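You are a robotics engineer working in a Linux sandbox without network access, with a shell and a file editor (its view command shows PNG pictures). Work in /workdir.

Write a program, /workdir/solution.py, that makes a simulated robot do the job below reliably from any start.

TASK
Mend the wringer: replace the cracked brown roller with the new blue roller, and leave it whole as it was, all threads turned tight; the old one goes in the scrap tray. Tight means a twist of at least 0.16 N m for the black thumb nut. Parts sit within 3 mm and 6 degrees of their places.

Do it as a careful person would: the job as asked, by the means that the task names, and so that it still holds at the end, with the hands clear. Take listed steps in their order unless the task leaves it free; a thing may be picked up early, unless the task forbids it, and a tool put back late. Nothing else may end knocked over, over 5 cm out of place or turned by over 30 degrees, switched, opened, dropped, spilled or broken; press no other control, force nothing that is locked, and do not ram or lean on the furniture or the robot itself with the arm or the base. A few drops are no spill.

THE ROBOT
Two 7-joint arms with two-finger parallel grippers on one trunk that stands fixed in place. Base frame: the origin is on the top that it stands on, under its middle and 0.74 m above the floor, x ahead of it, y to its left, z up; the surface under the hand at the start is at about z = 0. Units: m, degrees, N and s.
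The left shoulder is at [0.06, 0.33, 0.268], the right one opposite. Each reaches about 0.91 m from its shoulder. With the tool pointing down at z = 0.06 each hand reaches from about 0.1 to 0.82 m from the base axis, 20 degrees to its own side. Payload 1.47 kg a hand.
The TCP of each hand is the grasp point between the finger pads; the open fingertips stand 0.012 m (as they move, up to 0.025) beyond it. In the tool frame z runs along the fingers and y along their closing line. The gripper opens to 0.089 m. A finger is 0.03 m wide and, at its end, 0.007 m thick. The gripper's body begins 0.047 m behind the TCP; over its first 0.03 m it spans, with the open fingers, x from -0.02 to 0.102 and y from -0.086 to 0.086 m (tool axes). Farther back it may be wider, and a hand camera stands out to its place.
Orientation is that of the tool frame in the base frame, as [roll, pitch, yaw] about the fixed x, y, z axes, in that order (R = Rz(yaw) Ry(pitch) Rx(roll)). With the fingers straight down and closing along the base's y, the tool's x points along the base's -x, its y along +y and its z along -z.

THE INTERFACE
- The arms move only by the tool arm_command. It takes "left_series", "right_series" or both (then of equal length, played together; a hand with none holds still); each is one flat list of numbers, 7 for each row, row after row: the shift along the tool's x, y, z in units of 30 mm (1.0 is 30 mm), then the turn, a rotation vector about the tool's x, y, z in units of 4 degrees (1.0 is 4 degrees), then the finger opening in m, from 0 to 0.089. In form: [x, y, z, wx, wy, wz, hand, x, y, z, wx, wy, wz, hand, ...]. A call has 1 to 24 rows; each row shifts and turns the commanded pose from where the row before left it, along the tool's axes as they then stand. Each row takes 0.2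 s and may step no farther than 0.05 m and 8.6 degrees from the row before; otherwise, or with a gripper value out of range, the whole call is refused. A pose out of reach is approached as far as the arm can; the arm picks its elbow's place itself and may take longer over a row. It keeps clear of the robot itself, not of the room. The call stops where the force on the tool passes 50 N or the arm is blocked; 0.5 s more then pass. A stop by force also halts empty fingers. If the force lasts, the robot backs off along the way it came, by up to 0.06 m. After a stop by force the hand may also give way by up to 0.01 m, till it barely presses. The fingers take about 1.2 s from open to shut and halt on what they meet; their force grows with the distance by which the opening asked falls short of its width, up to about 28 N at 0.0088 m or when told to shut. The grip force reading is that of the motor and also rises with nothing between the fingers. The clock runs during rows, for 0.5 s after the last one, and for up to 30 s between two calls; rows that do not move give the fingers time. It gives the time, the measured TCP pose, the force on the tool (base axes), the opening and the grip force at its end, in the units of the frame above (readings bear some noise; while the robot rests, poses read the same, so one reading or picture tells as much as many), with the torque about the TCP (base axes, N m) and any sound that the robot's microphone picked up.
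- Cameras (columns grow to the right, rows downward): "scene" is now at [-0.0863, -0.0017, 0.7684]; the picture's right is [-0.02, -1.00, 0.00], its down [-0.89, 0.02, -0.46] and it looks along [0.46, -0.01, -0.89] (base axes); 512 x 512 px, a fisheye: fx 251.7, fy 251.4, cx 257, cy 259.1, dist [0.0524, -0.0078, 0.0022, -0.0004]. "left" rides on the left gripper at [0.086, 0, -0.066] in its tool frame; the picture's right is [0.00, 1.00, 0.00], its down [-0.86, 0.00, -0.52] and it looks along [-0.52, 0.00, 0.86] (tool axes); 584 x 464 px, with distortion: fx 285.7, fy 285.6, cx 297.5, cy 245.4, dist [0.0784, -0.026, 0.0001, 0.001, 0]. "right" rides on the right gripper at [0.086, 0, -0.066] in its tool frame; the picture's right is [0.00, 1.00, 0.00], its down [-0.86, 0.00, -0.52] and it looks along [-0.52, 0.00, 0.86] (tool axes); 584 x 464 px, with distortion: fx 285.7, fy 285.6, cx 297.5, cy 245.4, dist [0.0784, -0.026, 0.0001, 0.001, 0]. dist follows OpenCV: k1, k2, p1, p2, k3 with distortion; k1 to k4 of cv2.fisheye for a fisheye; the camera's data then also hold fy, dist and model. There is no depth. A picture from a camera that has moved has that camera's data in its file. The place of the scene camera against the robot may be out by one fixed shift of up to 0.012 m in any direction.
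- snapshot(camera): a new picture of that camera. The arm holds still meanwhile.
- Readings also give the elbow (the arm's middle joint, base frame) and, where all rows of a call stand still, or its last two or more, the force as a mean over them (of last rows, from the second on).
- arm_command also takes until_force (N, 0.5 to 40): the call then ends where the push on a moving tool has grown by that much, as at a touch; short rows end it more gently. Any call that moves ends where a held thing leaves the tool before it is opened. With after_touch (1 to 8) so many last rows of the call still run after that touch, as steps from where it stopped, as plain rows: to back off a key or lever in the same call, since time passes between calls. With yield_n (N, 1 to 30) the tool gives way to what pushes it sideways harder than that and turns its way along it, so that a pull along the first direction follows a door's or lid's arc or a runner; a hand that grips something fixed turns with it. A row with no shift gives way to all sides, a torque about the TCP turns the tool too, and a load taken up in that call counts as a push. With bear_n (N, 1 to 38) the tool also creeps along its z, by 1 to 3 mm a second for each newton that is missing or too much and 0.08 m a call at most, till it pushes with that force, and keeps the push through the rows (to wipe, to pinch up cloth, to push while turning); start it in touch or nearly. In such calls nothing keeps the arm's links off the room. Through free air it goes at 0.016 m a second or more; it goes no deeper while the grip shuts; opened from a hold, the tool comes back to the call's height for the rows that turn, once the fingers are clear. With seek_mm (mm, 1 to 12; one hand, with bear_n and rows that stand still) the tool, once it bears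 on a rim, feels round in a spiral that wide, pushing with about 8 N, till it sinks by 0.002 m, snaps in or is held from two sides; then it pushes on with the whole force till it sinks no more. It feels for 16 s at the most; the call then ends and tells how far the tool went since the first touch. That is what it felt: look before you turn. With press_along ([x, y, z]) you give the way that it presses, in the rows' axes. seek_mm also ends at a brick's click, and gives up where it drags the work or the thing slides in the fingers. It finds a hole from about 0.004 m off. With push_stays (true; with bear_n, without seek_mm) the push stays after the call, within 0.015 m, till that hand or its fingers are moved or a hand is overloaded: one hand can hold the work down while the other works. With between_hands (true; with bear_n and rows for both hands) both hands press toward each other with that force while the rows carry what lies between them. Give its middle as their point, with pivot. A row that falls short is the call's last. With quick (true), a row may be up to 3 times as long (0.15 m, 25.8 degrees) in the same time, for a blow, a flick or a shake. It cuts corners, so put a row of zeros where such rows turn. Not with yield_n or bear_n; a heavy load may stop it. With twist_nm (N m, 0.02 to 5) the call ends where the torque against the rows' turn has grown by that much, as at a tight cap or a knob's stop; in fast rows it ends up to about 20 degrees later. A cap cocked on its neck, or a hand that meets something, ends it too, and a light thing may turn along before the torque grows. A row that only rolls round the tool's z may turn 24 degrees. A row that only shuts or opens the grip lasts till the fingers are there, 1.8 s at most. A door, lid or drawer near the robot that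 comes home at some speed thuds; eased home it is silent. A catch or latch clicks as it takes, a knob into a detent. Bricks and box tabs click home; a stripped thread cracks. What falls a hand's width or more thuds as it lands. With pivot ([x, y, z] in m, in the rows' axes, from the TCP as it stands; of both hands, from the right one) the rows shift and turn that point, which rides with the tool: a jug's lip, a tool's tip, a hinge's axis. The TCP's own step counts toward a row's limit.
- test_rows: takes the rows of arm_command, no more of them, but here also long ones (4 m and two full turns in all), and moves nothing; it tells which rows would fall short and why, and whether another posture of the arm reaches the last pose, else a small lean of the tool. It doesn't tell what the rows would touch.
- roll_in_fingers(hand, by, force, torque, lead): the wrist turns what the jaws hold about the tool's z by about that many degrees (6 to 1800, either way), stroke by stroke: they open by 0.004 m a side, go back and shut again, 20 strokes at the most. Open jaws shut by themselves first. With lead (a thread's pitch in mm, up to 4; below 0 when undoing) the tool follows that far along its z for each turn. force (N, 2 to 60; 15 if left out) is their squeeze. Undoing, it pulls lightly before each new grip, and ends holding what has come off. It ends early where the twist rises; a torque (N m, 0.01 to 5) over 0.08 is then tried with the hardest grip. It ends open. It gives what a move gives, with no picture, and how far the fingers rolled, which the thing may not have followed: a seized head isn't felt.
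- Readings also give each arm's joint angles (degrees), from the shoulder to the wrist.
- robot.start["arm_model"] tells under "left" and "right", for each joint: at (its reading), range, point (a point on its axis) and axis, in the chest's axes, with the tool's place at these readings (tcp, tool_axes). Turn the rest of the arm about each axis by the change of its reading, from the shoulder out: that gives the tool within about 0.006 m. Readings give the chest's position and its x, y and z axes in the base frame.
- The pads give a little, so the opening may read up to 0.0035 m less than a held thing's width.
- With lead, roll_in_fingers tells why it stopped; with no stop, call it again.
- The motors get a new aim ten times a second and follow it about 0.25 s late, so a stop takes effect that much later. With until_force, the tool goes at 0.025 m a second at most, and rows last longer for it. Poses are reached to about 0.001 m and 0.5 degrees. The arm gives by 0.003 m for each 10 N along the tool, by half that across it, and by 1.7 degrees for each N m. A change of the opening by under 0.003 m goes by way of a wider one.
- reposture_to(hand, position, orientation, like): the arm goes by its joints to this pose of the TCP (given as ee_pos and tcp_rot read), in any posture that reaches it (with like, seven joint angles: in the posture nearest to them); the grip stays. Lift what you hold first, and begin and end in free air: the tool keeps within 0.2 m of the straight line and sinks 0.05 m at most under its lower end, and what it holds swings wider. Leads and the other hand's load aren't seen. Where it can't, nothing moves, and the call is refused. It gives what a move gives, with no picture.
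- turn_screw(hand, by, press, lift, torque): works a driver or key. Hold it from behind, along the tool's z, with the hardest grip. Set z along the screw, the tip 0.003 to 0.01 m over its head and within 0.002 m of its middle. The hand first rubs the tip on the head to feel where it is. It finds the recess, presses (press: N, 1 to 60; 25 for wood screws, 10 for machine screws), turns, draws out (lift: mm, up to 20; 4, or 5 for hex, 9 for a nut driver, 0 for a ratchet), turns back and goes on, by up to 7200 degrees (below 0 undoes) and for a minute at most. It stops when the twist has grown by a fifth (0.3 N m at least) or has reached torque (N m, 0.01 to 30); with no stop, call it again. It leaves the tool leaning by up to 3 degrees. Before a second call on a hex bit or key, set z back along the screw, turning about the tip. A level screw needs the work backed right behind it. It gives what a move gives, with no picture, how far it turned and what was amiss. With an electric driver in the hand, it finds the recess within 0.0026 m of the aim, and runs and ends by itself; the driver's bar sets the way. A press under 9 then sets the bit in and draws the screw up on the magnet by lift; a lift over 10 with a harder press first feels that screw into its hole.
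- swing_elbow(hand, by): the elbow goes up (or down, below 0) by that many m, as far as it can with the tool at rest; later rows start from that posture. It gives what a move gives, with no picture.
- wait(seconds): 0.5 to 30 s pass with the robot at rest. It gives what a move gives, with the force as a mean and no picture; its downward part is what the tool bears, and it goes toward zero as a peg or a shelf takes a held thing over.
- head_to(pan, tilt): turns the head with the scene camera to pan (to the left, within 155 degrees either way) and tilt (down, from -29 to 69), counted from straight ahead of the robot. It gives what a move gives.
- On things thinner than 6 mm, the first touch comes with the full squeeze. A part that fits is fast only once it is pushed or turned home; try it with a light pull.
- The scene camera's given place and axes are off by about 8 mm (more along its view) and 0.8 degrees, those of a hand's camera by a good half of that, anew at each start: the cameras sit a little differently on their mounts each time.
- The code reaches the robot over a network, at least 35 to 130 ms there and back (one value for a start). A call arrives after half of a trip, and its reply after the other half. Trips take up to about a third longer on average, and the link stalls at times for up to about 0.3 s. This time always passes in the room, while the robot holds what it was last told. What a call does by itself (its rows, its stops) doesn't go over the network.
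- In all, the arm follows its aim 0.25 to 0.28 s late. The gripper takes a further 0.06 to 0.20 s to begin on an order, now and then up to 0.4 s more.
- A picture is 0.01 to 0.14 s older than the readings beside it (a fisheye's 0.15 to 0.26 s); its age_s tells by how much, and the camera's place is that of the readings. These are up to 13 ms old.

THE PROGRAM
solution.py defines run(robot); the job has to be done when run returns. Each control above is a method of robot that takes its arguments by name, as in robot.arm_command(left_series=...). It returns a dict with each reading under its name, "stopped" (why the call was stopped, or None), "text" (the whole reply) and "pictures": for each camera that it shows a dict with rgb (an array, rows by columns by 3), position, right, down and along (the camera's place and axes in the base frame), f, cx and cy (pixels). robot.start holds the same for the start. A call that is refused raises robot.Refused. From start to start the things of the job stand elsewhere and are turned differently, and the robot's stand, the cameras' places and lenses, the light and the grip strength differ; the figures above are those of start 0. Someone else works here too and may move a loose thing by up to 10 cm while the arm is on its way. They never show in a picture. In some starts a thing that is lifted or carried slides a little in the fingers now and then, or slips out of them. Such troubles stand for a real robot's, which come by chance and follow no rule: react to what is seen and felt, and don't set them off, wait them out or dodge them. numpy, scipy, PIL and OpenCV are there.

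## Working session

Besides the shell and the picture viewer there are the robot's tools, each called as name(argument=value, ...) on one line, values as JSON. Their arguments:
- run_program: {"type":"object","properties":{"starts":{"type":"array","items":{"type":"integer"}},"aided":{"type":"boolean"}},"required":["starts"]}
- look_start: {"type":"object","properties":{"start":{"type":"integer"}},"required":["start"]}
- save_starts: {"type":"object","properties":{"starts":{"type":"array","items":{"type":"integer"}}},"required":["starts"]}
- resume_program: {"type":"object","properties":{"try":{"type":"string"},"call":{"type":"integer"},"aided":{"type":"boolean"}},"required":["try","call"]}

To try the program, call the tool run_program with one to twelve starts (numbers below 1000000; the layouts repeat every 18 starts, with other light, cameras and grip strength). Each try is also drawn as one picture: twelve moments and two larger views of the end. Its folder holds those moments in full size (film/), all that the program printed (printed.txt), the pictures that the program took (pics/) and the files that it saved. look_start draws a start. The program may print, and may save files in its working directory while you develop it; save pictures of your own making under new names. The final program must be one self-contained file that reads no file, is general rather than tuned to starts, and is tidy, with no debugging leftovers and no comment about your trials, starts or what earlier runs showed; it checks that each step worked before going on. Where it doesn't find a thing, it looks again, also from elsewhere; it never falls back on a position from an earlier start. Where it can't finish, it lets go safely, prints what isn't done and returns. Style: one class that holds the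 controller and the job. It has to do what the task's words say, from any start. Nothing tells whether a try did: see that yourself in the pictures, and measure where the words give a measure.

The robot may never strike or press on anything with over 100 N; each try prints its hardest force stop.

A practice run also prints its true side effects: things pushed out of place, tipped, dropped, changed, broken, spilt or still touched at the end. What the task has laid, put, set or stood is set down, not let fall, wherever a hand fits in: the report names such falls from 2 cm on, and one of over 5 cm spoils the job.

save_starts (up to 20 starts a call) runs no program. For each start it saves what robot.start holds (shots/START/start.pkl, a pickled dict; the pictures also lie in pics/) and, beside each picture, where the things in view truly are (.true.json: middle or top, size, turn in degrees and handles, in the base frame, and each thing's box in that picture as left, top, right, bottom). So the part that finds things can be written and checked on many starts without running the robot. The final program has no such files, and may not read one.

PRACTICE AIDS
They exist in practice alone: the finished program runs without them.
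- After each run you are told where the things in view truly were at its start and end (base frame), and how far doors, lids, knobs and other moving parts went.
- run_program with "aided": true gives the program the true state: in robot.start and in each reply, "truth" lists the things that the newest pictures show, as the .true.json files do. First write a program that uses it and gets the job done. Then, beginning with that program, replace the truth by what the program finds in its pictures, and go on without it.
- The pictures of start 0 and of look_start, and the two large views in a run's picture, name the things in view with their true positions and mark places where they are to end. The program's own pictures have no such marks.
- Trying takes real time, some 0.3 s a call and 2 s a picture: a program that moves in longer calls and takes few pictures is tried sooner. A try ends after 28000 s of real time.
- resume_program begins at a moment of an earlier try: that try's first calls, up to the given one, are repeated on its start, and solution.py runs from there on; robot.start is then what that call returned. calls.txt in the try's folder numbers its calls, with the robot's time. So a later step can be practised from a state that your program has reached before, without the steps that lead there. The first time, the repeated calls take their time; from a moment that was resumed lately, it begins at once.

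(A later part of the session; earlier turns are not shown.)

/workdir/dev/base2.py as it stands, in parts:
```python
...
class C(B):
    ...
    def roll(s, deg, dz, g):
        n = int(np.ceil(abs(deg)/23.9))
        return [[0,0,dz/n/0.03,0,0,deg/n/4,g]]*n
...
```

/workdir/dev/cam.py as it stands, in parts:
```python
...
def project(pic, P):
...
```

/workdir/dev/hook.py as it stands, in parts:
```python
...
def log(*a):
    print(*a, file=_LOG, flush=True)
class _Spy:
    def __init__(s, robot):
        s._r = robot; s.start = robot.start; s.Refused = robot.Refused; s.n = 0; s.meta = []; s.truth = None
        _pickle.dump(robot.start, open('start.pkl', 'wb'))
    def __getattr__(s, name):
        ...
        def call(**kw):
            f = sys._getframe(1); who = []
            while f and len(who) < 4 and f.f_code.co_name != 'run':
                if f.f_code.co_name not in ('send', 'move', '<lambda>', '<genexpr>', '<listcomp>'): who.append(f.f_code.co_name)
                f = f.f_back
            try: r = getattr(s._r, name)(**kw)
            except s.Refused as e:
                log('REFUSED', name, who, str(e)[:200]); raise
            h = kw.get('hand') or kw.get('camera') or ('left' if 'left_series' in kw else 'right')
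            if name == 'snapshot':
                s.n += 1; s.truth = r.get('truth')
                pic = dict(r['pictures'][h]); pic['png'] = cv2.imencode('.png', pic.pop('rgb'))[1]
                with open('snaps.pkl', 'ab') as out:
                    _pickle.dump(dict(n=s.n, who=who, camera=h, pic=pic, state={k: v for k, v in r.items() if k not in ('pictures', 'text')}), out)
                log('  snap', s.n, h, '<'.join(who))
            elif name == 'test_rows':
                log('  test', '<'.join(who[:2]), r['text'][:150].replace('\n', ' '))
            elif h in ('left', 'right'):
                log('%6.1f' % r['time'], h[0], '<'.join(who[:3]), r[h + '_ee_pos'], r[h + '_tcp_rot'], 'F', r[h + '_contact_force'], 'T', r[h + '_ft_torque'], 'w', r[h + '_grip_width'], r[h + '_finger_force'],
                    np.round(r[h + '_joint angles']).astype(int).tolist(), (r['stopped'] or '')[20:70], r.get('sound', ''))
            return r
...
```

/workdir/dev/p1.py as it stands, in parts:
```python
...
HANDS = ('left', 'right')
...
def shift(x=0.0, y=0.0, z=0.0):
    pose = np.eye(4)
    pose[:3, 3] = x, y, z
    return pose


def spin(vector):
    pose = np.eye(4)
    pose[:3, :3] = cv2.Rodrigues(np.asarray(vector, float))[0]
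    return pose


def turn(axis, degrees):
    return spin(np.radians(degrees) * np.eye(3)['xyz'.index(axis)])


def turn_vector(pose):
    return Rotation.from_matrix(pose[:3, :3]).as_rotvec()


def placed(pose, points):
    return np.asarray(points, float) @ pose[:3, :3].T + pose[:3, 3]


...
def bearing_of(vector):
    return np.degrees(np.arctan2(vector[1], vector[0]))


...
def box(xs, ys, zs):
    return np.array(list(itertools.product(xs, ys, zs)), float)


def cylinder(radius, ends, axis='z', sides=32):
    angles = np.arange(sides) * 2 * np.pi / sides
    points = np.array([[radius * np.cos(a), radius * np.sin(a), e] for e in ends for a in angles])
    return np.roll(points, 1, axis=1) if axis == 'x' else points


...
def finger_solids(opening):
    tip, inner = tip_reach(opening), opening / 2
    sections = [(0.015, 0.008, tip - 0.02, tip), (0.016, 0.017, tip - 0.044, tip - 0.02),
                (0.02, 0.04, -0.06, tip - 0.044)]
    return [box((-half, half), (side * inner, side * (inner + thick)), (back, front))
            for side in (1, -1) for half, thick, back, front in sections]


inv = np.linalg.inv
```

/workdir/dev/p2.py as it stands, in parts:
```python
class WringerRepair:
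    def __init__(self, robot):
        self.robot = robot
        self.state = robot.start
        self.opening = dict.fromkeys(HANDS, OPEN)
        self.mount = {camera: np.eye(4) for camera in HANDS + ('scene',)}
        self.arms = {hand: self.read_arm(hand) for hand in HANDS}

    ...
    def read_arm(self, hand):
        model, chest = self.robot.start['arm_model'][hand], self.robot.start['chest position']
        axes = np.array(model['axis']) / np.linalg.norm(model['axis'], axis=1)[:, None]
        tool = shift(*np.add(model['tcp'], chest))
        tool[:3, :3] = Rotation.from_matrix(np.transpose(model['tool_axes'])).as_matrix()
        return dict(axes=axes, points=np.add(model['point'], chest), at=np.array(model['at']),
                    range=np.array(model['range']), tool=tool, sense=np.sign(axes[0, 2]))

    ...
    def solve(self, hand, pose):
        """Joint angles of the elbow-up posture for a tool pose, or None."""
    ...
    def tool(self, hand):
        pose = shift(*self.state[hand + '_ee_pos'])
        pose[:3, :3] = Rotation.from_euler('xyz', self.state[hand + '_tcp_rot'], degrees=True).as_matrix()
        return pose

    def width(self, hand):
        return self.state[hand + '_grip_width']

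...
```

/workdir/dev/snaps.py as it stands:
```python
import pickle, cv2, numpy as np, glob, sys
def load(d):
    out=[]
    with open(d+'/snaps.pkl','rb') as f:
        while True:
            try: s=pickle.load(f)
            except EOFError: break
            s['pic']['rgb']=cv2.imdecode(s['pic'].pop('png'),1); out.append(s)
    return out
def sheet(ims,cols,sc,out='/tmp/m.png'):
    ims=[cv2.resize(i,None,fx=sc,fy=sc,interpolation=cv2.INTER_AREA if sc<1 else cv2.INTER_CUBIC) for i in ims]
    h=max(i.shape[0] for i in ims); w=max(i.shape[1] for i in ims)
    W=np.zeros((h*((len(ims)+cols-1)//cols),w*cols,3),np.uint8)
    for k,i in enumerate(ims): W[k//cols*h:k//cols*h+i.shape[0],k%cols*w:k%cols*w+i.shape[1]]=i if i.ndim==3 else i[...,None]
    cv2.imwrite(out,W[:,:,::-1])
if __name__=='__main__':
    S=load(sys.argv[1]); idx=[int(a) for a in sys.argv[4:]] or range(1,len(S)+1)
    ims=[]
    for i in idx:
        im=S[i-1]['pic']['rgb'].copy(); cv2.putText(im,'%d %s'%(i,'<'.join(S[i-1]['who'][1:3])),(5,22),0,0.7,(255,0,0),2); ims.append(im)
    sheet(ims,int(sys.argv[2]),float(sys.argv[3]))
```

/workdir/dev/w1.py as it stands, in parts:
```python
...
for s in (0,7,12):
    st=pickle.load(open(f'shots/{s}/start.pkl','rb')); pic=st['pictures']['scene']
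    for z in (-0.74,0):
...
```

View /tmp/m.png

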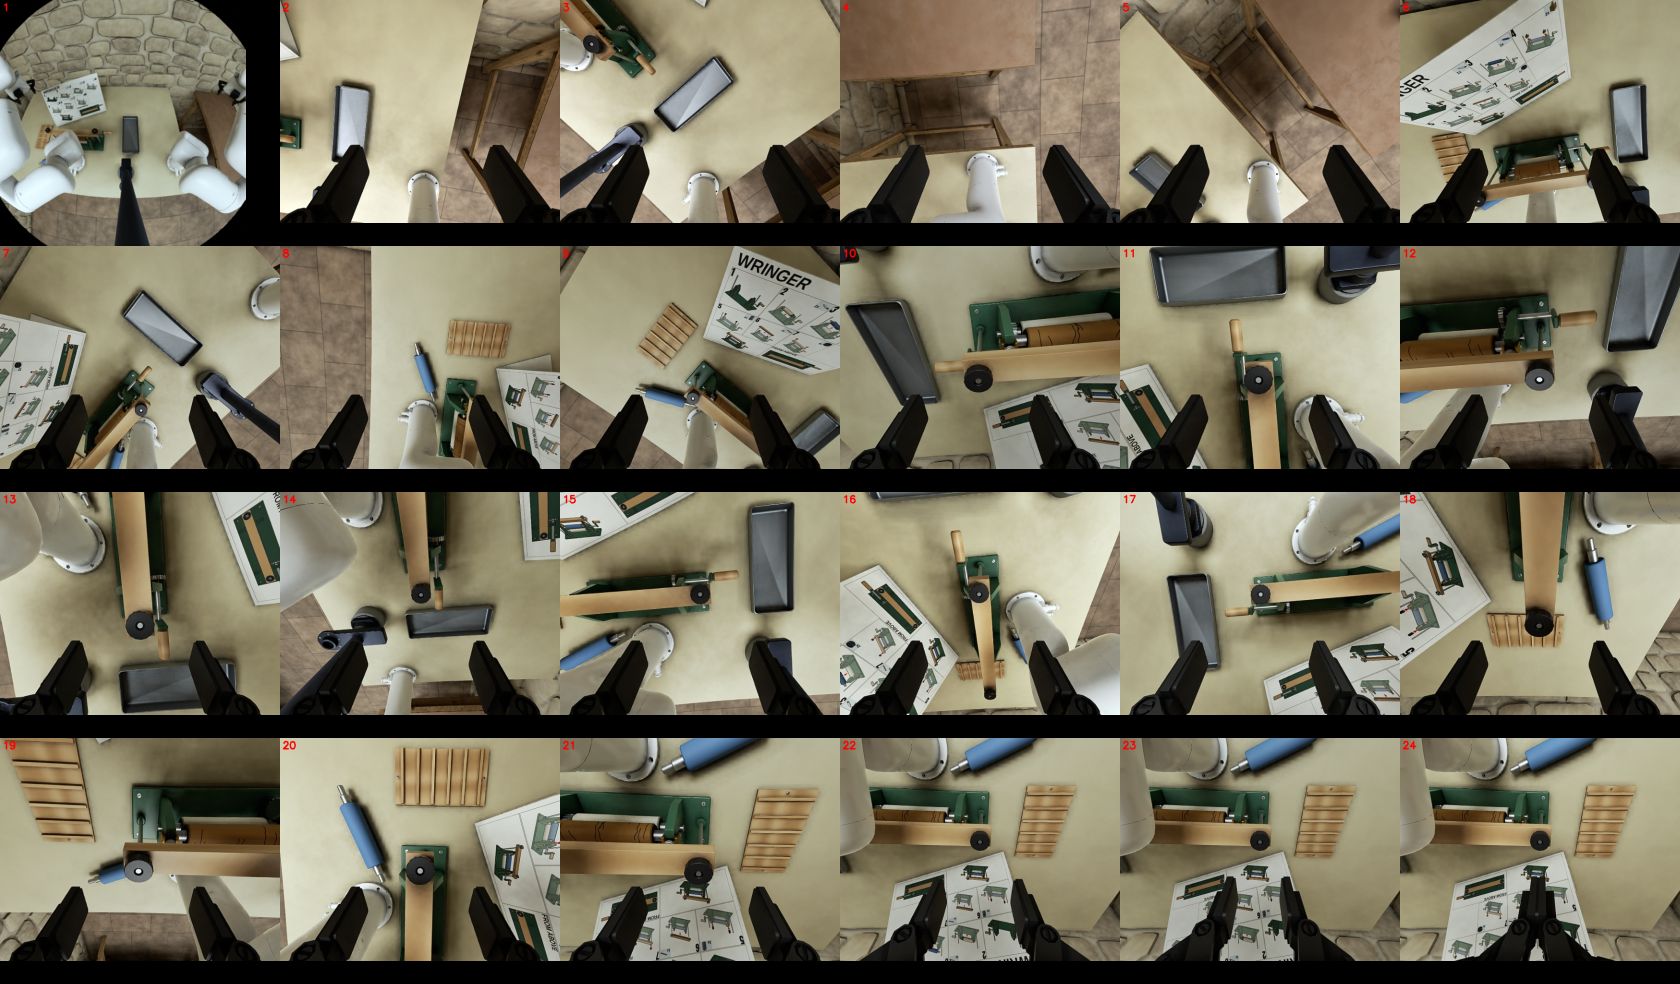

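```bash
cd /workdir; cat > dev/t1.py <<'E'
import sys; sys.path.insert(0,'dev')
from snaps import *; from cam import project
import glob
def tones(rgb):
    logs=np.log(cv2.GaussianBlur(rgb.astype(np.float32),(0,0),1.0)+10)
    t=np.dstack([logs[...,0]-logs[...,1],logs[...,2]-logs[...,1],logs[...,1]])
    ref=np.array([.06,-.24,5.2])
    for tol in (.09,.06,.04):
        m=(np.abs(t[...,0]-ref[0])<tol)&(np.abs(t[...,1]-ref[1])<1.5*tol)&(t[...,2]>4.6)
        if m.mean()>.03: ref=np.median(t[m],0)
    return t-ref,ref
import collections
acc=collections.defaultdict(list); refs=[]
for d in sorted(glob.glob('runs/009_*')):
    for s in load(d):
        if s['camera']=='scene': continue
        t,ref=tones(s['pic']['rgb']); refs.append(ref)
        for th in s['state']['truth']:
            nm=th['name']; c=np.array(th.get('centre',th.get('top')))
            if nm=='pressure bar': P=c+np.array([[0,y,.01] for y in np.linspace(-.11,.11,9)]); add=[('bar',P),('base',c*[1,1,0]+np.array([[x,y,.01] for x in (-.035,.035) for y in (-.135,.135)])),('rack',c*[1,1,0]+np.array([[x,y,.008] for x in (-.03,.0,.04,.1) for y in (.3,.34)]))]
            elif nm=='black thumb nut': add=[('nut',c+np.array([[.01,0,.009],[-.01,0,.009],[0,.01,.009],[0,-.01,.009]]))]
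            elif nm=='blue roller': a=np.radians(th['yaw']); add=[('blue',c+np.outer([-.05,0,.05],[np.cos(a),np.sin(a),0]))]
            elif nm=='wringer scrap': add=[('tray',c+np.array([[x,y,0] for x in (-.1,0,.1) for y in (-.02,.02)]))]
            elif nm=='leaflet': add=[('leaf',c+np.array([[0,y,z] for y in (-.1,0,.1) for z in (-.03,0.03,.08)]))]
            else: continue
            for k,P in add:
                uv=np.round(project(s['pic'],P)).astype(int)
                for u,v in uv:
                    if 0<=u<584 and 0<=v<290: acc[k].append(t[v,u])
print('ref',np.percentile(refs,[0,5,50,95,100],axis=0).round(2).T.tolist())
for k,v in acc.items(): print(k,len(v),np.percentile(v,[5,20,50,80,95],axis=0).astype(float).round(2).T.tolist())
S=load('runs/009_start22'); ims=[]
for i in (6,7,9,11):
    t,_=tones(S[i-1]['pic']['rgb']); ims+= [S[i-1]['pic']['rgb']]+[np.clip(128+t[...,j]*g,0,255).astype(np.uint8) for j,g in ((0,500),(1,400),(2,90))]
sheet(ims,4,0.65)
E
python3 dev/t1.py
```

```text
ref [[-0.03, 0.01, 0.08, 0.13, 0.14], [-0.32, -0.3, -0.22, -0.15, -0.09], [4.8, 4.92, 5.1, 5.27, 5.35]]
base 631 [[-0.58, -0.49, -0.26, 0.08, 0.28], [-0.42, -0.19, -0.06, 0.02, 0.14], [-1.79, -1.19, -0.71, -0.24, 0.06]]
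tray 611 [[-0.11, -0.1, -0.09, -0.07, -0.05], [0.17, 0.2, 0.22, 0.24, 0.26], [-0.67, -0.53, -0.33, -0.08, 0.07]]
bar 803 [[0.05, 0.09, 0.13, 0.17, 0.22], [-0.25, -0.18, -0.14, -0.08, -0.02], [-0.63, -0.25, -0.09, 0.01, 0.13]]
nut 724 [[-0.08, -0.06, -0.03, 0.01, 0.07], [-0.01, 0.14, 0.19, 0.22, 0.24], [-1.81, -1.62, -1.41, -1.06, -0.44]]
leaf 95 [[-0.09, -0.06, -0.05, -0.04, -0.02], [0.09, 0.14, 0.16, 0.18, 0.19], [-0.43, -0.03, 0.13, 0.2, 0.25]]
blue 253 [[-0.42, -0.4, -0.37, -0.35, -0.04], [0.01, 0.44, 0.48, 0.52, 0.53], [-0.74, -0.53, -0.34, -0.18, -0.06]]
rack 750 [[0.12, 0.15, 0.18, 0.21, 0.24], [-0.26, -0.22, -0.18, -0.14, -0.07], [-0.82, -0.46, -0.27, -0.14, -0.08]]
```

View /tmp/m.png

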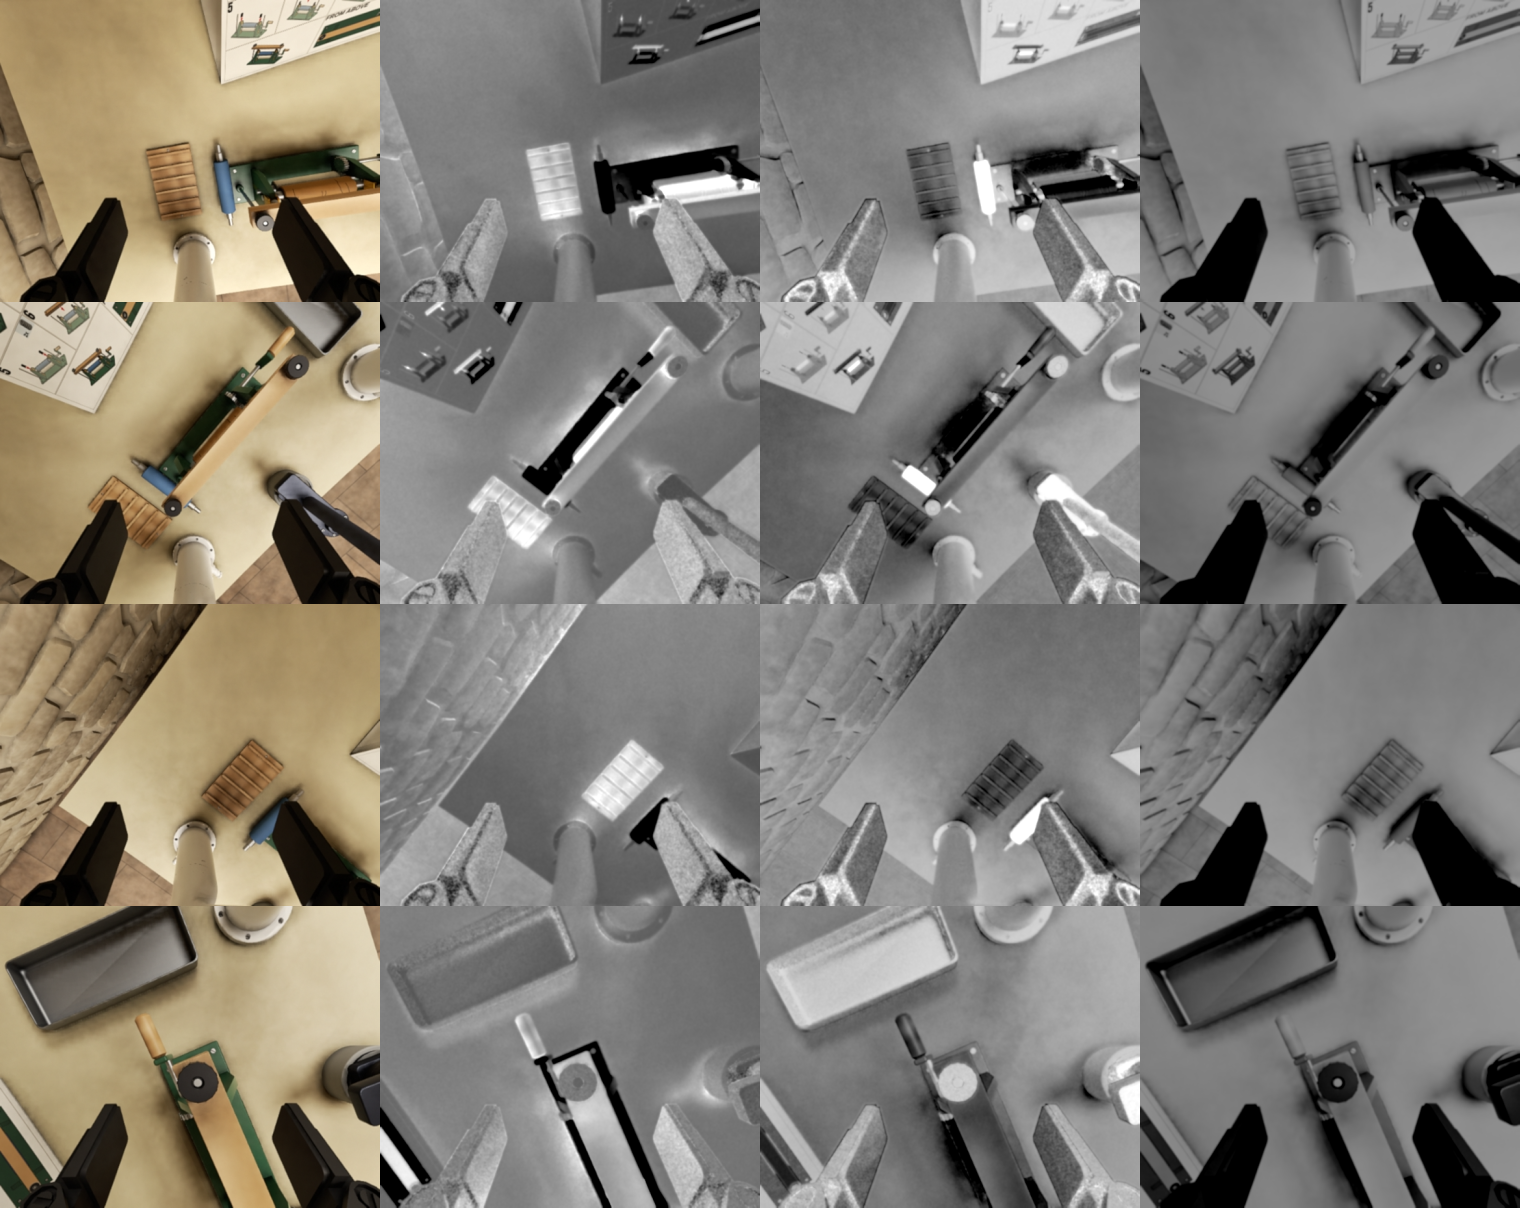

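```bash
cd /workdir; cat > dev/t2.py <<'E'
import sys; sys.path.insert(0,'dev')
exec(open('dev/t1.py').read().split('import collections')[0])
H=[np.zeros((200,260)),np.zeros((200,260))]
for d in sorted(glob.glob('runs/009_*')):
    for s in load(d)[1:]:
        t,ref=tones(s['pic']['rgb']); t=t[:290].reshape(-1,3)
        for j in (0,1): H[j]+=np.histogram2d(t[:,j],t[:,2],bins=(200,260),range=((-.5,.5),(-2.1,.5)))[0]
ims=[]
for h in H:
    im=cv2.applyColorMap((np.log1p(h)/np.log1p(h.max())*255).astype(np.uint8)[::-1],cv2.COLORMAP_TURBO)[:,:,::-1]; im=cv2.resize(im,None,fx=3,fy=3)
    for v in np.arange(-.4,.41,.1): r=int((.5-v)*600); cv2.line(im,(0,r),(780,r),(255,255,255),1); cv2.putText(im,'%.1f'%v,(2,r-2),0,.5,(255,255,255))
    for v in np.arange(-2,.41,.5): c=int((v+2.1)*300); cv2.line(im,(c,0),(c,600),(255,255,255),1); cv2.putText(im,'%.1f'%v,(c+2,590),0,.5,(255,255,255))
    ims.append(im)
sheet(ims,2,1)
E
python3 dev/t2.py
```

```text
(no output)
```

View /tmp/m.png

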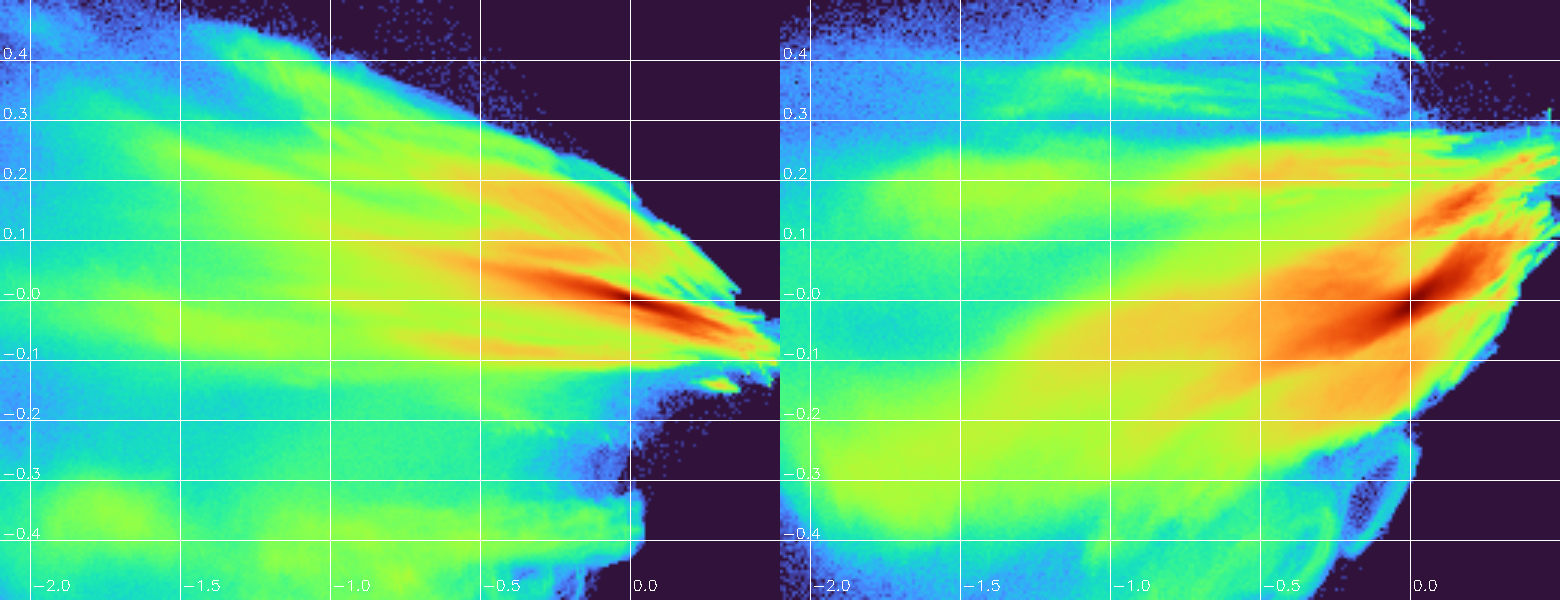

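```bash
cd /workdir; cat > dev/p1b.py <<'E'

# Sizes of the parts (m). A part's frame stands under its middle, x along the wringer's axis.
ROD_SPAN, CHEEK_SPAN = 0.15, 0.105
NUT = [cylinder(0.0152, (0.006, 0.017)), cylinder(0.0095, (0.0, 0.006))]
BAR = [box((-0.168, 0.168), (-0.017, 0.017), (0.0, 0.02))]
RUBBER = cylinder(0.02, (-0.075, 0.075), 'x') + [0, 0, 0.02]
SHAFT = cylinder(0.009, (-0.118, 0.118), 'x') + [0, 0, 0.02]
FLANGES = [box(xs, (-0.012, 0.012), (0.0, 0.028)) for xs in ((-0.012, -0.008), (0.008, 0.012))]
SPRING = cylinder(0.009, (0.028, 0.058))
TRAY = [box((-0.14, 0.14), (-0.055, 0.055), (0.0, 0.03))]


def patch(length, width, z, x=0.0):
    return box((x - length / 2, x + length / 2), (-width / 2, width / 2), (z,))


# What each thing looks like from above: (colour, flat region, weight).
PATTERNS = {
    'wringer': [('wood', patch(0.25, 0.024, 0.186), 0.3), ('green', patch(0.32, 0.09, 0.01), 0.3),
                ('dark', patch(0.02, 0.02, 0.2, ROD_SPAN), 0.2), ('dark', patch(0.02, 0.02, 0.2, -ROD_SPAN), 0.2)],
    'tray': [('grey', patch(0.27, 0.1, 0.015), 2.2), ('grey', patch(0.33, 0.16, 0.015), -2.2)],
    'roller': [('blue', patch(0.15, 0.04, 0.02), 1.0)],
    'bar': [('wood', patch(0.336, 0.034, 0.015), 1.7), ('wood', patch(0.36, 0.08, 0.015), -1.7)],
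    'bearing': [('gold', patch(0.026, 0.026, 0.02), 2.0)],
    'nut': [('dark', patch(0.024, 0.024, 0.012), 1.3), ('dark', patch(0.06, 0.06, 0.012), -1.3)],
}

# Solids whose outline is fitted, solids that may hide it, and the mix of redness, blueness and
# brightness in which the thing stands out.
OUTLINES = {
    'nut': (NUT, [], (0.0, 2.0, -0.5)),
    'bar': (BAR, [], (3.0, -1.0, 0.6)),
    'roller': ([RUBBER], [], (-1.0, 1.0, 0.0)),
    'bearing': (FLANGES, [SPRING], (1.0, -1.5, 0.0)),
    'tray': (TRAY, [], (0.0, 2.0, -0.5)),
}


def tones(rgb):
    """Redness, blueness and brightness of each pixel against the table top's."""
    logs = np.log(cv2.GaussianBlur(rgb.astype(np.float32), (0, 0), 0.9) + 10)
    image = np.dstack([logs[..., 0] - logs[..., 1], logs[..., 2] - logs[..., 1], logs[..., 1]])
    pixels, table = image[::3, ::3].reshape(-1, 3), np.array([0.06, -0.24, 5.1], np.float32)
    for reach in (0.09, 0.06, 0.04):
        near = (np.abs(pixels[:, :2] - table[:2]) < [reach, 1.5 * reach]).all(1) & (pixels[:, 2] > 4.5)
        if near.mean() > 0.03:
            table = np.median(pixels[near], axis=0)
    return image - table


def colour_mask(image, colour):
    red, blue, light = image[..., 0], image[..., 1], image[..., 2]
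    redder, bluer = red + 0.13 * light, blue - 0.2 * light
    neutral = (bluer > 0.08) & (blue > 0.02) & (blue < 0.33) & (red > -0.18) & (red < 0.08)
    return {
        'table': lambda: (np.abs(redder) < 0.04) & (np.abs(bluer) < 0.06) & (light > -1.0),
        'wood': lambda: (redder > 0.06) & (bluer < -0.02) & (light > -1.0),
        'gold': lambda: (bluer < -0.3) & (red > 0.05) & (red - blue > 0.55),
        'green': lambda: (red < -0.2) & (blue < 0.2),
        'blue': lambda: (red < -0.25) & (blue > 0.33),
        'grey': lambda: neutral,
        'dark': lambda: neutral & (light < -0.35),
        'white': lambda: neutral & (light > -0.35),
    }[colour]()


def project(view, camera, points):
    """Pixels of points as `camera` sees them; NaN outside the lens's field."""
    x, y, z = np.moveaxis(placed(inv(camera), points), -1, 0)
    k, radius = view['dist'], np.hypot(x, y) + 1e-12
    off_axis = np.arctan2(radius, z)
    if view['model'] == 'fisheye':
        scale = off_axis * np.polyval([*k[3::-1], 1], off_axis ** 2) / radius
        u, v = x * scale, y * scale
    else:
        x, y = (np.tan(np.minimum(off_axis, 1.0)) * value / radius for value in (x, y))
        square = x * x + y * y
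        scale = np.polyval([k[4], k[1], k[0], 1], square)
        u = x * scale + 2 * k[2] * x * y + k[3] * (square + 2 * x * x)
        v = y * scale + 2 * k[3] * x * y + k[2] * (square + 2 * y * y)
    pixels = np.stack([view['cx'] + view['f'] * u, view['cy'] + view['fy'] * v], -1)
    return np.where((off_axis < 1.1)[..., None], pixels, np.nan)


def look_up(image, pixels):
    """Image values at an array (rows x columns x 2) of pixels; 0 outside."""
    pixels = np.nan_to_num(pixels, nan=-9.0).astype(np.float32)
    return cv2.remap(image.astype(np.float32), pixels, None, cv2.INTER_LINEAR)


def fill_hull(image, points, value):
    hull = cv2.convexHull(np.round(points * 16).astype(np.int32))
    return cv2.fillConvexPoly(image, hull, float(value), shift=4)


def grid(origin, cell, shape, z):
    """Points of a level grid whose columns run along x and rows along y."""
    rows, columns = np.indices(shape)
    return np.dstack([origin[0] + cell * columns, origin[1] + cell * rows, np.full(shape, z)])
E
cat > dev/p3.py <<'E'

    # ---- vision

    def look(self, camera):
        self.state = self.robot.snapshot(camera=camera)
        view = dict(self.state['pictures'][camera], camera=camera, stated=np.eye(4), fingers=[])
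        view['stated'][:3] = np.transpose([view['right'], view['down'], view['along'], view['position']])
        view['tones'] = tones(view['rgb'])
        if camera in HANDS:
            view['fingers'] = [placed(self.tool(camera), solid) for solid in finger_solids(self.width(camera))]
        return view

    def eye(self, view):
        return view['stated'] @ self.mount[view['camera']]

    def unhidden(self, view, solids=()):
        """Mask of the pixels that neither the fingers nor the given solids cover."""
        covered = np.zeros(view['rgb'].shape[:2], np.uint8)
        for solid in [*view['fingers'], *solids]:
            between = np.concatenate([solid, (solid[:, None] + solid[::3]).reshape(-1, 3) / 2])
            pixels = project(view, self.eye(view), between)
            pixels = pixels[np.isfinite(pixels[:, 0])]
            if len(pixels) > 2:
                fill_hull(covered, pixels, 1)
        margin = 3 if view['camera'] in self.calibrated else 16
        return cv2.dilate(covered, np.ones((2 * margin + 1,) * 2, np.uint8)) == 0

    def votes(self, views, colour, points):
        """For a grid of points: how many views show the colour there, and how many show the place."""
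        shown, seen = 0.0, 0.0
        for view in views:
            pixels, clear = project(view, self.eye(view), points), self.unhidden(view)
            shown = shown + look_up(colour_mask(view['tones'], colour) & clear, pixels)
            seen = seen + look_up(clear, pixels)
        return shown, seen

    def match(self, views, kind, centre, reach, cell=0.004, avoid=()):
        """The best level placement of a thing's pattern within `reach` of `centre`, and its score."""
        pattern = PATTERNS[kind]
        half = int(max(np.linalg.norm(region[:, :2], axis=1).max() for _, region, _ in pattern) / cell) + 1
        size = 2 * (int(reach / cell) + half) + 1
        places = grid(np.subtract(centre[:2], cell * (size // 2)), cell, (size, size), 0.0)
        layers = []
        for colour, region, _ in pattern:
            shown, seen = self.votes(views, colour, places + [0, 0, region[0, 2]])
            layers.append(np.minimum(shown / np.maximum(0.7 * seen, 1.0), 1.0).astype(np.float32))
        allowed = np.linalg.norm(places[..., :2] - centre[:2], axis=2) <= reach
        for point in avoid:
            allowed &= np.linalg.norm(places[..., :2] - point[:2], axis=2) > 0.025
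        best, best_score = None, -np.inf
        for yaw in range(0, 180, 3) if half * cell > 0.05 else (0,):
            score = np.where(allowed, 0.0, -9.0)
            for layer, (_, region, weight) in zip(layers, pattern):
                kernel = np.zeros((2 * half + 1,) * 2, np.float32)
                fill_hull(kernel, placed(turn('z', yaw), region)[:, :2] / cell + half, 1)
                score += cv2.filter2D(layer, -1, kernel * (weight / kernel.sum()))
            if score.max() > best_score:
                best_score = score.max()
                best = shift(*places.reshape(-1, 3)[score.argmax()]) @ turn('z', yaw)
        return best, best_score

    def outline(self, view, solids, pose):
        """Points on the solids' silhouette (in their own frame) with its outward normals in the picture."""
        eye, points, normals, hulls = self.eye(view), [], [], []
        flats = []
        for solid in solids:
            seen = placed(inv(eye) @ pose, solid)
            flats.append((seen[:, :2] / np.maximum(seen[:, 2:], 0.004)).astype(np.float32))
            hulls.append(cv2.convexHull(flats[-1], returnPoints=False)[:, 0])
        for index, (solid, hull) in enumerate(zip(solids, hulls)):
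            others = [flats[j][hulls[j]] for j in range(len(solids)) if j != index]
            for a, b in zip(solid[hull], solid[np.roll(hull, -1)]):
                count = int(np.clip(np.linalg.norm(b - a) / 0.002, 1, 30))
                for point in a + np.outer((np.arange(count) + 0.5) / count, b - a):
                    seen = placed(inv(eye) @ pose, point)
                    flat = tuple(seen[:2] / max(seen[2], 0.004))
                    if all(cv2.pointPolygonTest(other, flat, False) < 0 for other in others):
                        points.append(point)
                        normals.append(point + 0.01 * (b - a))
        points, ahead = np.array(points), np.array(normals)
        along = project(view, eye, placed(pose, ahead)) - project(view, eye, placed(pose, points))
        return points, along[:, ::-1] * [1, -1] / np.linalg.norm(along, axis=1)[:, None]

    def edges(self, view, kind, pose, reach):
        """Outline points, their normals, the pixels of the edges found across them, and weights."""
        solids, hiding, mix = OUTLINES[kind]
        points, normals = self.outline(view, solids, pose)
        pixels = project(view, self.eye(view), placed(pose, points))
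        steps = np.arange(-reach - 2.0, reach + 2.1, 0.5)
        lines = pixels[:, None] + steps[:, None] * normals[:, None]
        profile = look_up(view['tones'] @ np.float32(mix), lines)
        clear = look_up(self.unhidden(view, [placed(pose, solid) for solid in hiding]), lines) > 0.99
        fall = (profile[:, :-8] + profile[:, 2:-6] - profile[:, 6:-2] - profile[:, 8:]) / 2
        fall = np.where(clear[:, :-8] & clear[:, 8:], np.maximum(fall, 0), 0)
        steps = steps[4:-4]
        peak = np.argmax(fall * (1 - 0.4 * np.abs(steps) / reach), axis=1)
        near = fall ** 4 * (np.abs(steps - steps[peak, None]) <= 2) + 1e-12
        found = pixels + normals * ((near @ steps) / near.sum(1))[:, None]
        weights = np.clip(fall.max(1) / 0.3, 0, 1) ** 2
        usable = clear[:, len(clear[0]) // 2 - 4] & clear[:, len(clear[0]) // 2 + 4]
        return points[usable], normals[usable], found[usable], weights[usable]

    def fit(self, views, kind, pose, slack, reaches=(12, 8, 5, 3, 3), mount_slack=None):
        """Fits a thing's outline to the edges in the views.

        `slack` tells how far the pose may shift (m) and turn (degrees) about its own axes; with
        `mount_slack` the camera's mount is fitted along. Returns the pose and the share of the
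        outline that lies on an edge."""
        def changed(frame, change):
            return frame @ shift(*change[:3]) @ spin(np.radians(change[3:6]))

        camera = views[0]['camera']
        scales = np.r_[slack, np.zeros(6) if mount_slack is None else mount_slack, 1.0]
        free, state = np.flatnonzero(scales), np.zeros(13)
        start, mount, support = pose, self.mount[camera], 0.0
        for reach in reaches:
            found = [self.edges(view, kind, pose, reach) for view in views]
            weights = np.concatenate([edges[3] for edges in found])
            if len(weights) < 8:
                return pose, 0.0

            def misfit(values):
                change = values * scales
                thing, fixing = changed(start, change[:6]), changed(mount, change[6:12])
                return np.nan_to_num(np.concatenate([
                    np.sum((project(view, view['stated'] @ fixing, placed(thing, points)) - pixels) * normals, 1)
                    for view, (points, normals, pixels, _) in zip(views, found)]) + change[12])

            residuals = misfit(state)
            slopes = np.transpose([(misfit(state + 0.01 * np.eye(13)[i]) - residuals) / 0.01 for i in free])
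            step = np.zeros(len(free))
            for spread in np.geomspace(reach, 0.25 * reach, 6):
                trust = 0.3 * weights / (1 + ((residuals + slopes @ step) / spread) ** 2) ** 2
                step = -np.linalg.solve(slopes.T @ (trust[:, None] * slopes) + np.eye(len(free)),
                                        slopes.T @ (trust * residuals) + state[free])
            state[free] += step
            pose = changed(start, (state * scales)[:6])
            self.mount[camera] = changed(mount, (state * scales)[6:12])
            support = np.mean(weights * (np.abs(misfit(state) - state[12] / 2) < 1.5))
        return pose, support
E
sed -i "s/        self.arms = {hand: self.read_arm(hand) for hand in HANDS}/        self.calibrated = set()\n&/" dev/p2.py
cat > dev/off.py <<'E'
import sys, os, time, glob, pickle
sys.path.insert(0,'/workdir/dev')
from snaps import load, sheet
src=''.join(open('/workdir/dev/%s.py'%n).read() for n in ('p1','p1b','p2','p3','p4','p5') if os.path.exists('/workdir/dev/%s.py'%n))
exec(compile(src,'main','exec'))
class Fake:
    class Refused(Exception): pass
    def __init__(s,d): s.start=pickle.load(open(d+'/start.pkl','rb')); s.S=load(d); s.i=0
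    def snapshot(s,camera): x=s.S[s.i]; return dict(x['state'],pictures={x['camera']:x['pic']})
def opened(d):
    r=Fake(d); w=WringerRepair(r)
    def view(n):
        r.i=n-1; v=w.look(r.S[n-1]['camera']); v['truth']=r.S[n-1]['state'].get('truth'); v['who']=r.S[n-1]['who']; v['tool']=w.tool(v['camera']) if v['camera']!='scene' else None; return v
    return w,view,r
def truths(r,name):
    return [t for s in [r.start]+[x['state'] for x in r.S] for t in s.get('truth') or [] if t['name']==name]
def draw(w,v,kind,pose,size=None,sc=3):
    im=v['rgb'].copy(); im[~w.unhidden(v)]//=2; im[~w.unhidden(v),0]+=40
    p,n,f,wt=w.edges(v,kind,pose,3); px=project(v,w.eye(v),placed(pose,p))
    im=cv2.resize(im,None,fx=sc,fy=sc,interpolation=cv2.INTER_CUBIC)
    for a,b,c in zip(px,f,wt):
        cv2.circle(im,tuple(np.round((a+.5)*sc-.5).astype(int)),1,(255,0,0),-1)
        if c>.3: cv2.circle(im,tuple(np.round((b+.5)*sc-.5).astype(int)),1,(0,255,0),-1)
    if size:
        c=np.nan_to_num(project(v,w.eye(v),placed(pose,OUTLINES[kind][0][0].mean(0))),nan=200)
        im=cv2.getRectSubPix(im,(size*sc,size*sc),tuple(c*sc))
    return im
def fmt(T): return np.round(T[:3,3]*1000,1).tolist(), round(bearing_of(T[:3,0]),1)
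E
cat > dev/t3.py <<'E'
exec(open('/workdir/dev/off.py').read())
ims=[]
for d in sorted(glob.glob('runs/009_*')):
    w,view,r=opened(d); V=[view(i) for i in range(1,10)]
    out=[d[-7:]]
    for kind,nm in (('wringer','pressure bar'),('tray','wringer scrap'),('roller','blue roller')):
        t=time.time(); T,sc=w.match(V,kind,np.array([.2,0.]),0.85,0.006); t=time.time()-t
        th=truths(r,nm)[0]; c=th.get('centre',th.get('top'))
        out.append('%s %s dyaw %d sc %.2f %.1fs'%(kind,np.round((T[:2,3]-c[:2])*1000).astype(int),(bearing_of(T[:3,0])-th['yaw']+90)%180-90,sc,t))
    print(*out)
E
python3 dev/t3.py
```

```text
Traceback (most recent call last):
  File "/workdir/dev/t3.py", line 4, in <module>
    w,view,r=opened(d); V=[view(i) for i in range(1,10)]
                           ~~~~^^^
  File "<string>", line 13, in view
  File "main", line 313, in look
  File "main", line 253, in width
KeyError: 'right_grip_width'
```

```bash
cd /workdir; python3 - <<'E'
import sys; sys.path.insert(0,'dev')
from snaps import *
S=load('runs/009_start19'); print({k:v for k,v in S[1]['state'].items() if k!='truth'})
E
```

```text
{'stopped': None, 'taken': ''}
```

```bash
cd /workdir; python3 - <<'E'
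import re,glob,pickle,ast
s=open('dev/p3.py').read()
s=s.replace("""        self.state = self.robot.snapshot(camera=camera)
        view = dict(self.state['pictures'][camera], camera=camera, stated=np.eye(4), fingers=[])
""","""        picture = self.robot.snapshot(camera=camera)['pictures'][camera]
        view = dict(picture, camera=camera, stated=np.eye(4), fingers=[])
""")
open('dev/p3.py','w').write(s)
s=open('dev/hook.py').read()
s=s.replace("state={k: v for k, v in r.items() if k not in ('pictures', 'text')}","state=dict({k: v for k, v in s.last.items() if k not in ('pictures', 'text', 'arm_model')}, truth=s.truth)").replace("s.truth = None","s.truth = None; s.last = robot.start").replace("            if name == 'snapshot':","            if 'left_ee_pos' in r: s.last = r\n            if name == 'snapshot':")
open('dev/hook.py','w').write(s)
s=open('dev/off.py').read()
s=s.replace("r.i=n-1; v=","r.i=n-1; w.state=r.S[n-1]['state']; v=")
open('dev/off.py','w').write(s)
for d in glob.glob('runs/009_*'):
    S=[]
    with open(d+'/snaps.pkl','rb') as f:
        while True:
            try: S.append(pickle.load(f))
            except EOFError: break
    st={}
    for l in open(d+'/log.txt'):
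        m=re.match(r'\s*[\d.]+ ([lr]) \w* (\[.*?\]) (\[.*?\]) F.* w ([\d.]+)',l)
        if m:
            h={'l':'left','r':'right'}[m[1]]; st.update({h+'_ee_pos':ast.literal_eval(m[2]),h+'_tcp_rot':ast.literal_eval(m[3]),h+'_grip_width':float(m[4])})
        m=re.match(r'\s*snap (\d+)',l)
        if m: S[int(m[1])-1]['state'].update(st)
    with open(d+'/snaps.pkl','wb') as f:
        for x in S: pickle.dump(x,f)
E
python3 dev/t3.py
```

```text
start19 wringer [6 4] dyaw 0 sc 0.73 3.4s tray [1 6] dyaw 87 sc 0.74 1.9s roller [-1  3] dyaw 1 sc 0.62 0.6s
start20 wringer [2 4] dyaw 0 sc 0.68 3.3s tray [-3  0] dyaw 87 sc 0.75 1.9s roller [3 2] dyaw 1 sc 0.75 0.6s
start22 wringer [-2 -2] dyaw 0 sc 0.69 3.3s tray [11  0] dyaw -87 sc 0.80 1.9s roller [-3  0] dyaw -1 sc 0.75 0.6s
start23 wringer [2 4] dyaw 0 sc 0.76 3.3s tray [3 0] dyaw 87 sc 0.82 1.9s roller [-10   7] dyaw 4 sc 0.88 0.6s
start25 wringer [4 2] dyaw 0 sc 0.78 3.4s tray [ 5 -2] dyaw 87 sc 0.81 2.3s roller [-4  6] dyaw 0 sc 0.84 0.7s
start26 wringer [2 4] dyaw 0 sc 0.75 3.0s tray [9 6] dyaw 87 sc 0.79 1.7s roller [-3 -1] dyaw 3 sc 0.76 0.5s
start27 wringer [-4 -2] dyaw 0 sc 0.73 2.7s tray [-3  0] dyaw 87 sc 0.78 1.5s roller [-3 -2] dyaw 0 sc 0.81 0.5s
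start28 wringer [ 6 -2] dyaw -3 sc 0.76 2.3s tray [1 0] dyaw 87 sc 0.72 1.3s roller [-1 11] dyaw 0 sc 0.86 0.4s
start29 wringer [2 2] dyaw 0 sc 0.79 2.6s tray [-3 -2] dyaw -87 sc 0.74 1.6s roller [-6 -1] dyaw -1 sc 0.70 0.5s
start30 wringer [ 6 -2] dyaw 0 sc 0.77 2.8s tray [1 0] dyaw 87 sc 0.72 1.6s roller [4 6] dyaw 2 sc 0.88 0.5s
start32 wringer [0 4] dyaw 0 sc 0.75 2.8s tray [1 0] dyaw 87 sc 0.73 1.5s roller [-8  2] dyaw 0 sc 0.89 0.5s
start33 wringer [ 6 -2] dyaw -3 sc 0.68 2.6s tray [-5  0] dyaw 87 sc 0.70 1.2s roller [ 7 -2] dyaw 2 sc 0.61 0.4s
```

```bash
cd /workdir; cat > dev/t4.py <<'E'
exec(open('/workdir/dev/off.py').read())
ims=[]
sets=eval(sys.argv[1])
for d in sorted(glob.glob('runs/009_*')):
    w,view,r=opened(d)
    c=np.round(np.array(truths(r,'pressure bar')[0]['centre'])/.005)*.005
    tr=shift(c[0],c[1]-.15,.187); T=shift(.006,-.005,0)@tr
    V=[]; t=time.time()
    for n in sets:
        V.append(view(n)); w.mount['left']=np.eye(4) if 0 else w.mount['left']
        if len(V)==1: T,sup=w.fit(V,'nut',T,(.01,.01,0,0,0,0),(20,12,8,5))
        else: T,sup=w.fit(V,'nut',T,(.01,.01,float(sys.argv[2]),0,0,0),(16,10,5,3,3),(.004,)*3+(.4,)*3)
    w.calibrated.add('left')
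    m=w.mount['left']; out=[d[-2:],'nut',np.round((T-tr)[:3,3]*1000,1),'sup %.2f'%sup,'mount',np.round(m[:3,3]*1000,1),np.degrees(turn_vector(m)).round(2),'|']
    tr2=shift(c[0],c[1]+.15,.187)
    for n in (18,19,20,21,22):
        v=view(n); T2,s2=w.fit([v],'nut',tr2,(.01,.01,0,0,0,0)); out+=[np.round((T2-tr2)[:2,3]*1000,1)]
    print(*out,'%.1fs'%(time.time()-t))
    if d[-2:] in ('19','22','29'): ims+=[draw(w,v,'nut',T,120,2) for v in V[-6:]]
sheet(ims,6,1)
E
python3 dev/t4.py "(14,15,16,17,10,11,12,13)" 0.003
```

```text
19 nut [-0.1  0.6 -1.4] sup 0.94 mount [ 4.1 -3.  -4.7] [-0.22  0.03 -0.04] | [-0.2 -1. ] [1.2 0.5] [0.1 1.3] [-1.2  0.7] [-0.6  0.7] 1.7s
20 nut [-0.6 -0.2 -1.6] sup 0.93 mount [ 5.4  1.9 -1.9] [ 0.09 -0.3  -0.31] | [-1.  -1.3] [ 0.2 -0.6] [-0.4  0. ] [-1.5  0.2] [-0.8 -0.3] 1.6s
22 nut [ 0.2  0.6 -0.8] sup 0.92 mount [-4.3  0.8 -0. ] [-0.13  0.36  0.27] | [-0.1  0.3] [ 0.6 -0.4] [0.5 0.6] [0.5 1.7] [0.3 0.9] 1.7s
23 nut [-0.3 -0.7 -1.3] sup 0.95 mount [3.1 0.3 2. ] [0.05 0.23 0.1 ] | [-1.3 -0.9] [-0.1 -2.1] [-0.1 -0.6] [-0.3  0.8] [-0.6 -0.2] 1.7s
25 nut [ 0.   0.5 -0.8] sup 0.91 mount [ 3.  -0.8  0.4] [ 0.28 -0.02 -0.06] | [-0.4  0.3] [ 0.4 -0.4] [0.  0.4] [0.2 1.6] [-0.1  0.6] 1.7s
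26 nut [-0.1 -0.7 -0.9] sup 0.95 mount [ 2.8  4.2 -7.5] [0.34 0.34 0.18] | [-0.2 -1.4] [ 0.3 -1. ] [-0.2 -0.6] [-0.6 -1. ] [-0.6 -0.4] 1.5s
27 nut [ 0.4 -0.5 -1.4] sup 0.94 mount [ 0.9 -0.6 -2.7] [ 0.09 -0.26 -0.16] | [ 0.1 -1.8] [ 1.4 -0.9] [ 0.7 -0.1] [-0.7 -0.3] [-0.1 -0.3] 1.6s
28 nut [ 0.1  0.6 -1.2] sup 0.87 mount [-0.3  4.1  8.6] [ 0.23 -0.08 -0.03] | [-0.3 -0.7] [1.3 0.3] [0.7 0.7] [-0.7  0.5] [-0.1  0.6] 1.7s
29 nut [ 0.   0.5 -0.5] sup 0.94 mount [ 2.3  4.8 -4.4] [ 0.83 -0.01 -0.04] | [-0.4  0.2] [0.7 0.2] [-0.3  0.7] [-0.5  1. ] [-0.1  0.6] 1.8s
30 nut [ 0.7  0.4 -1.3] sup 0.95 mount [-0.9  0.6  7.9] [-0.46 -0.07 -0.04] | [ 0.5 -0.6] [1.6 0.2] [0.7 0.7] [0.  0.5] [0.3 0.6] 2.0s
32 nut [ 0.7  0.3 -1. ] sup 0.85 mount [ 3.2 -1.2  6.9] [-0.25  0.06  0.01] | [ 0.8 -1. ] [1.9 0.1] [1.  0.9] [-0.3  0.6] [0.6 0.6] 1.9s
33 nut [ 0.8 -0.7 -1.2] sup 0.93 mount [-6.8  2.  -7.8] [ 0.09 -0.08  0.05] | [ 0.9 -2.3] [ 2.1 -0.6] [ 0.6 -0.2] [-0.1 -0.9] [ 0.5 -0.7] 1.9s
```

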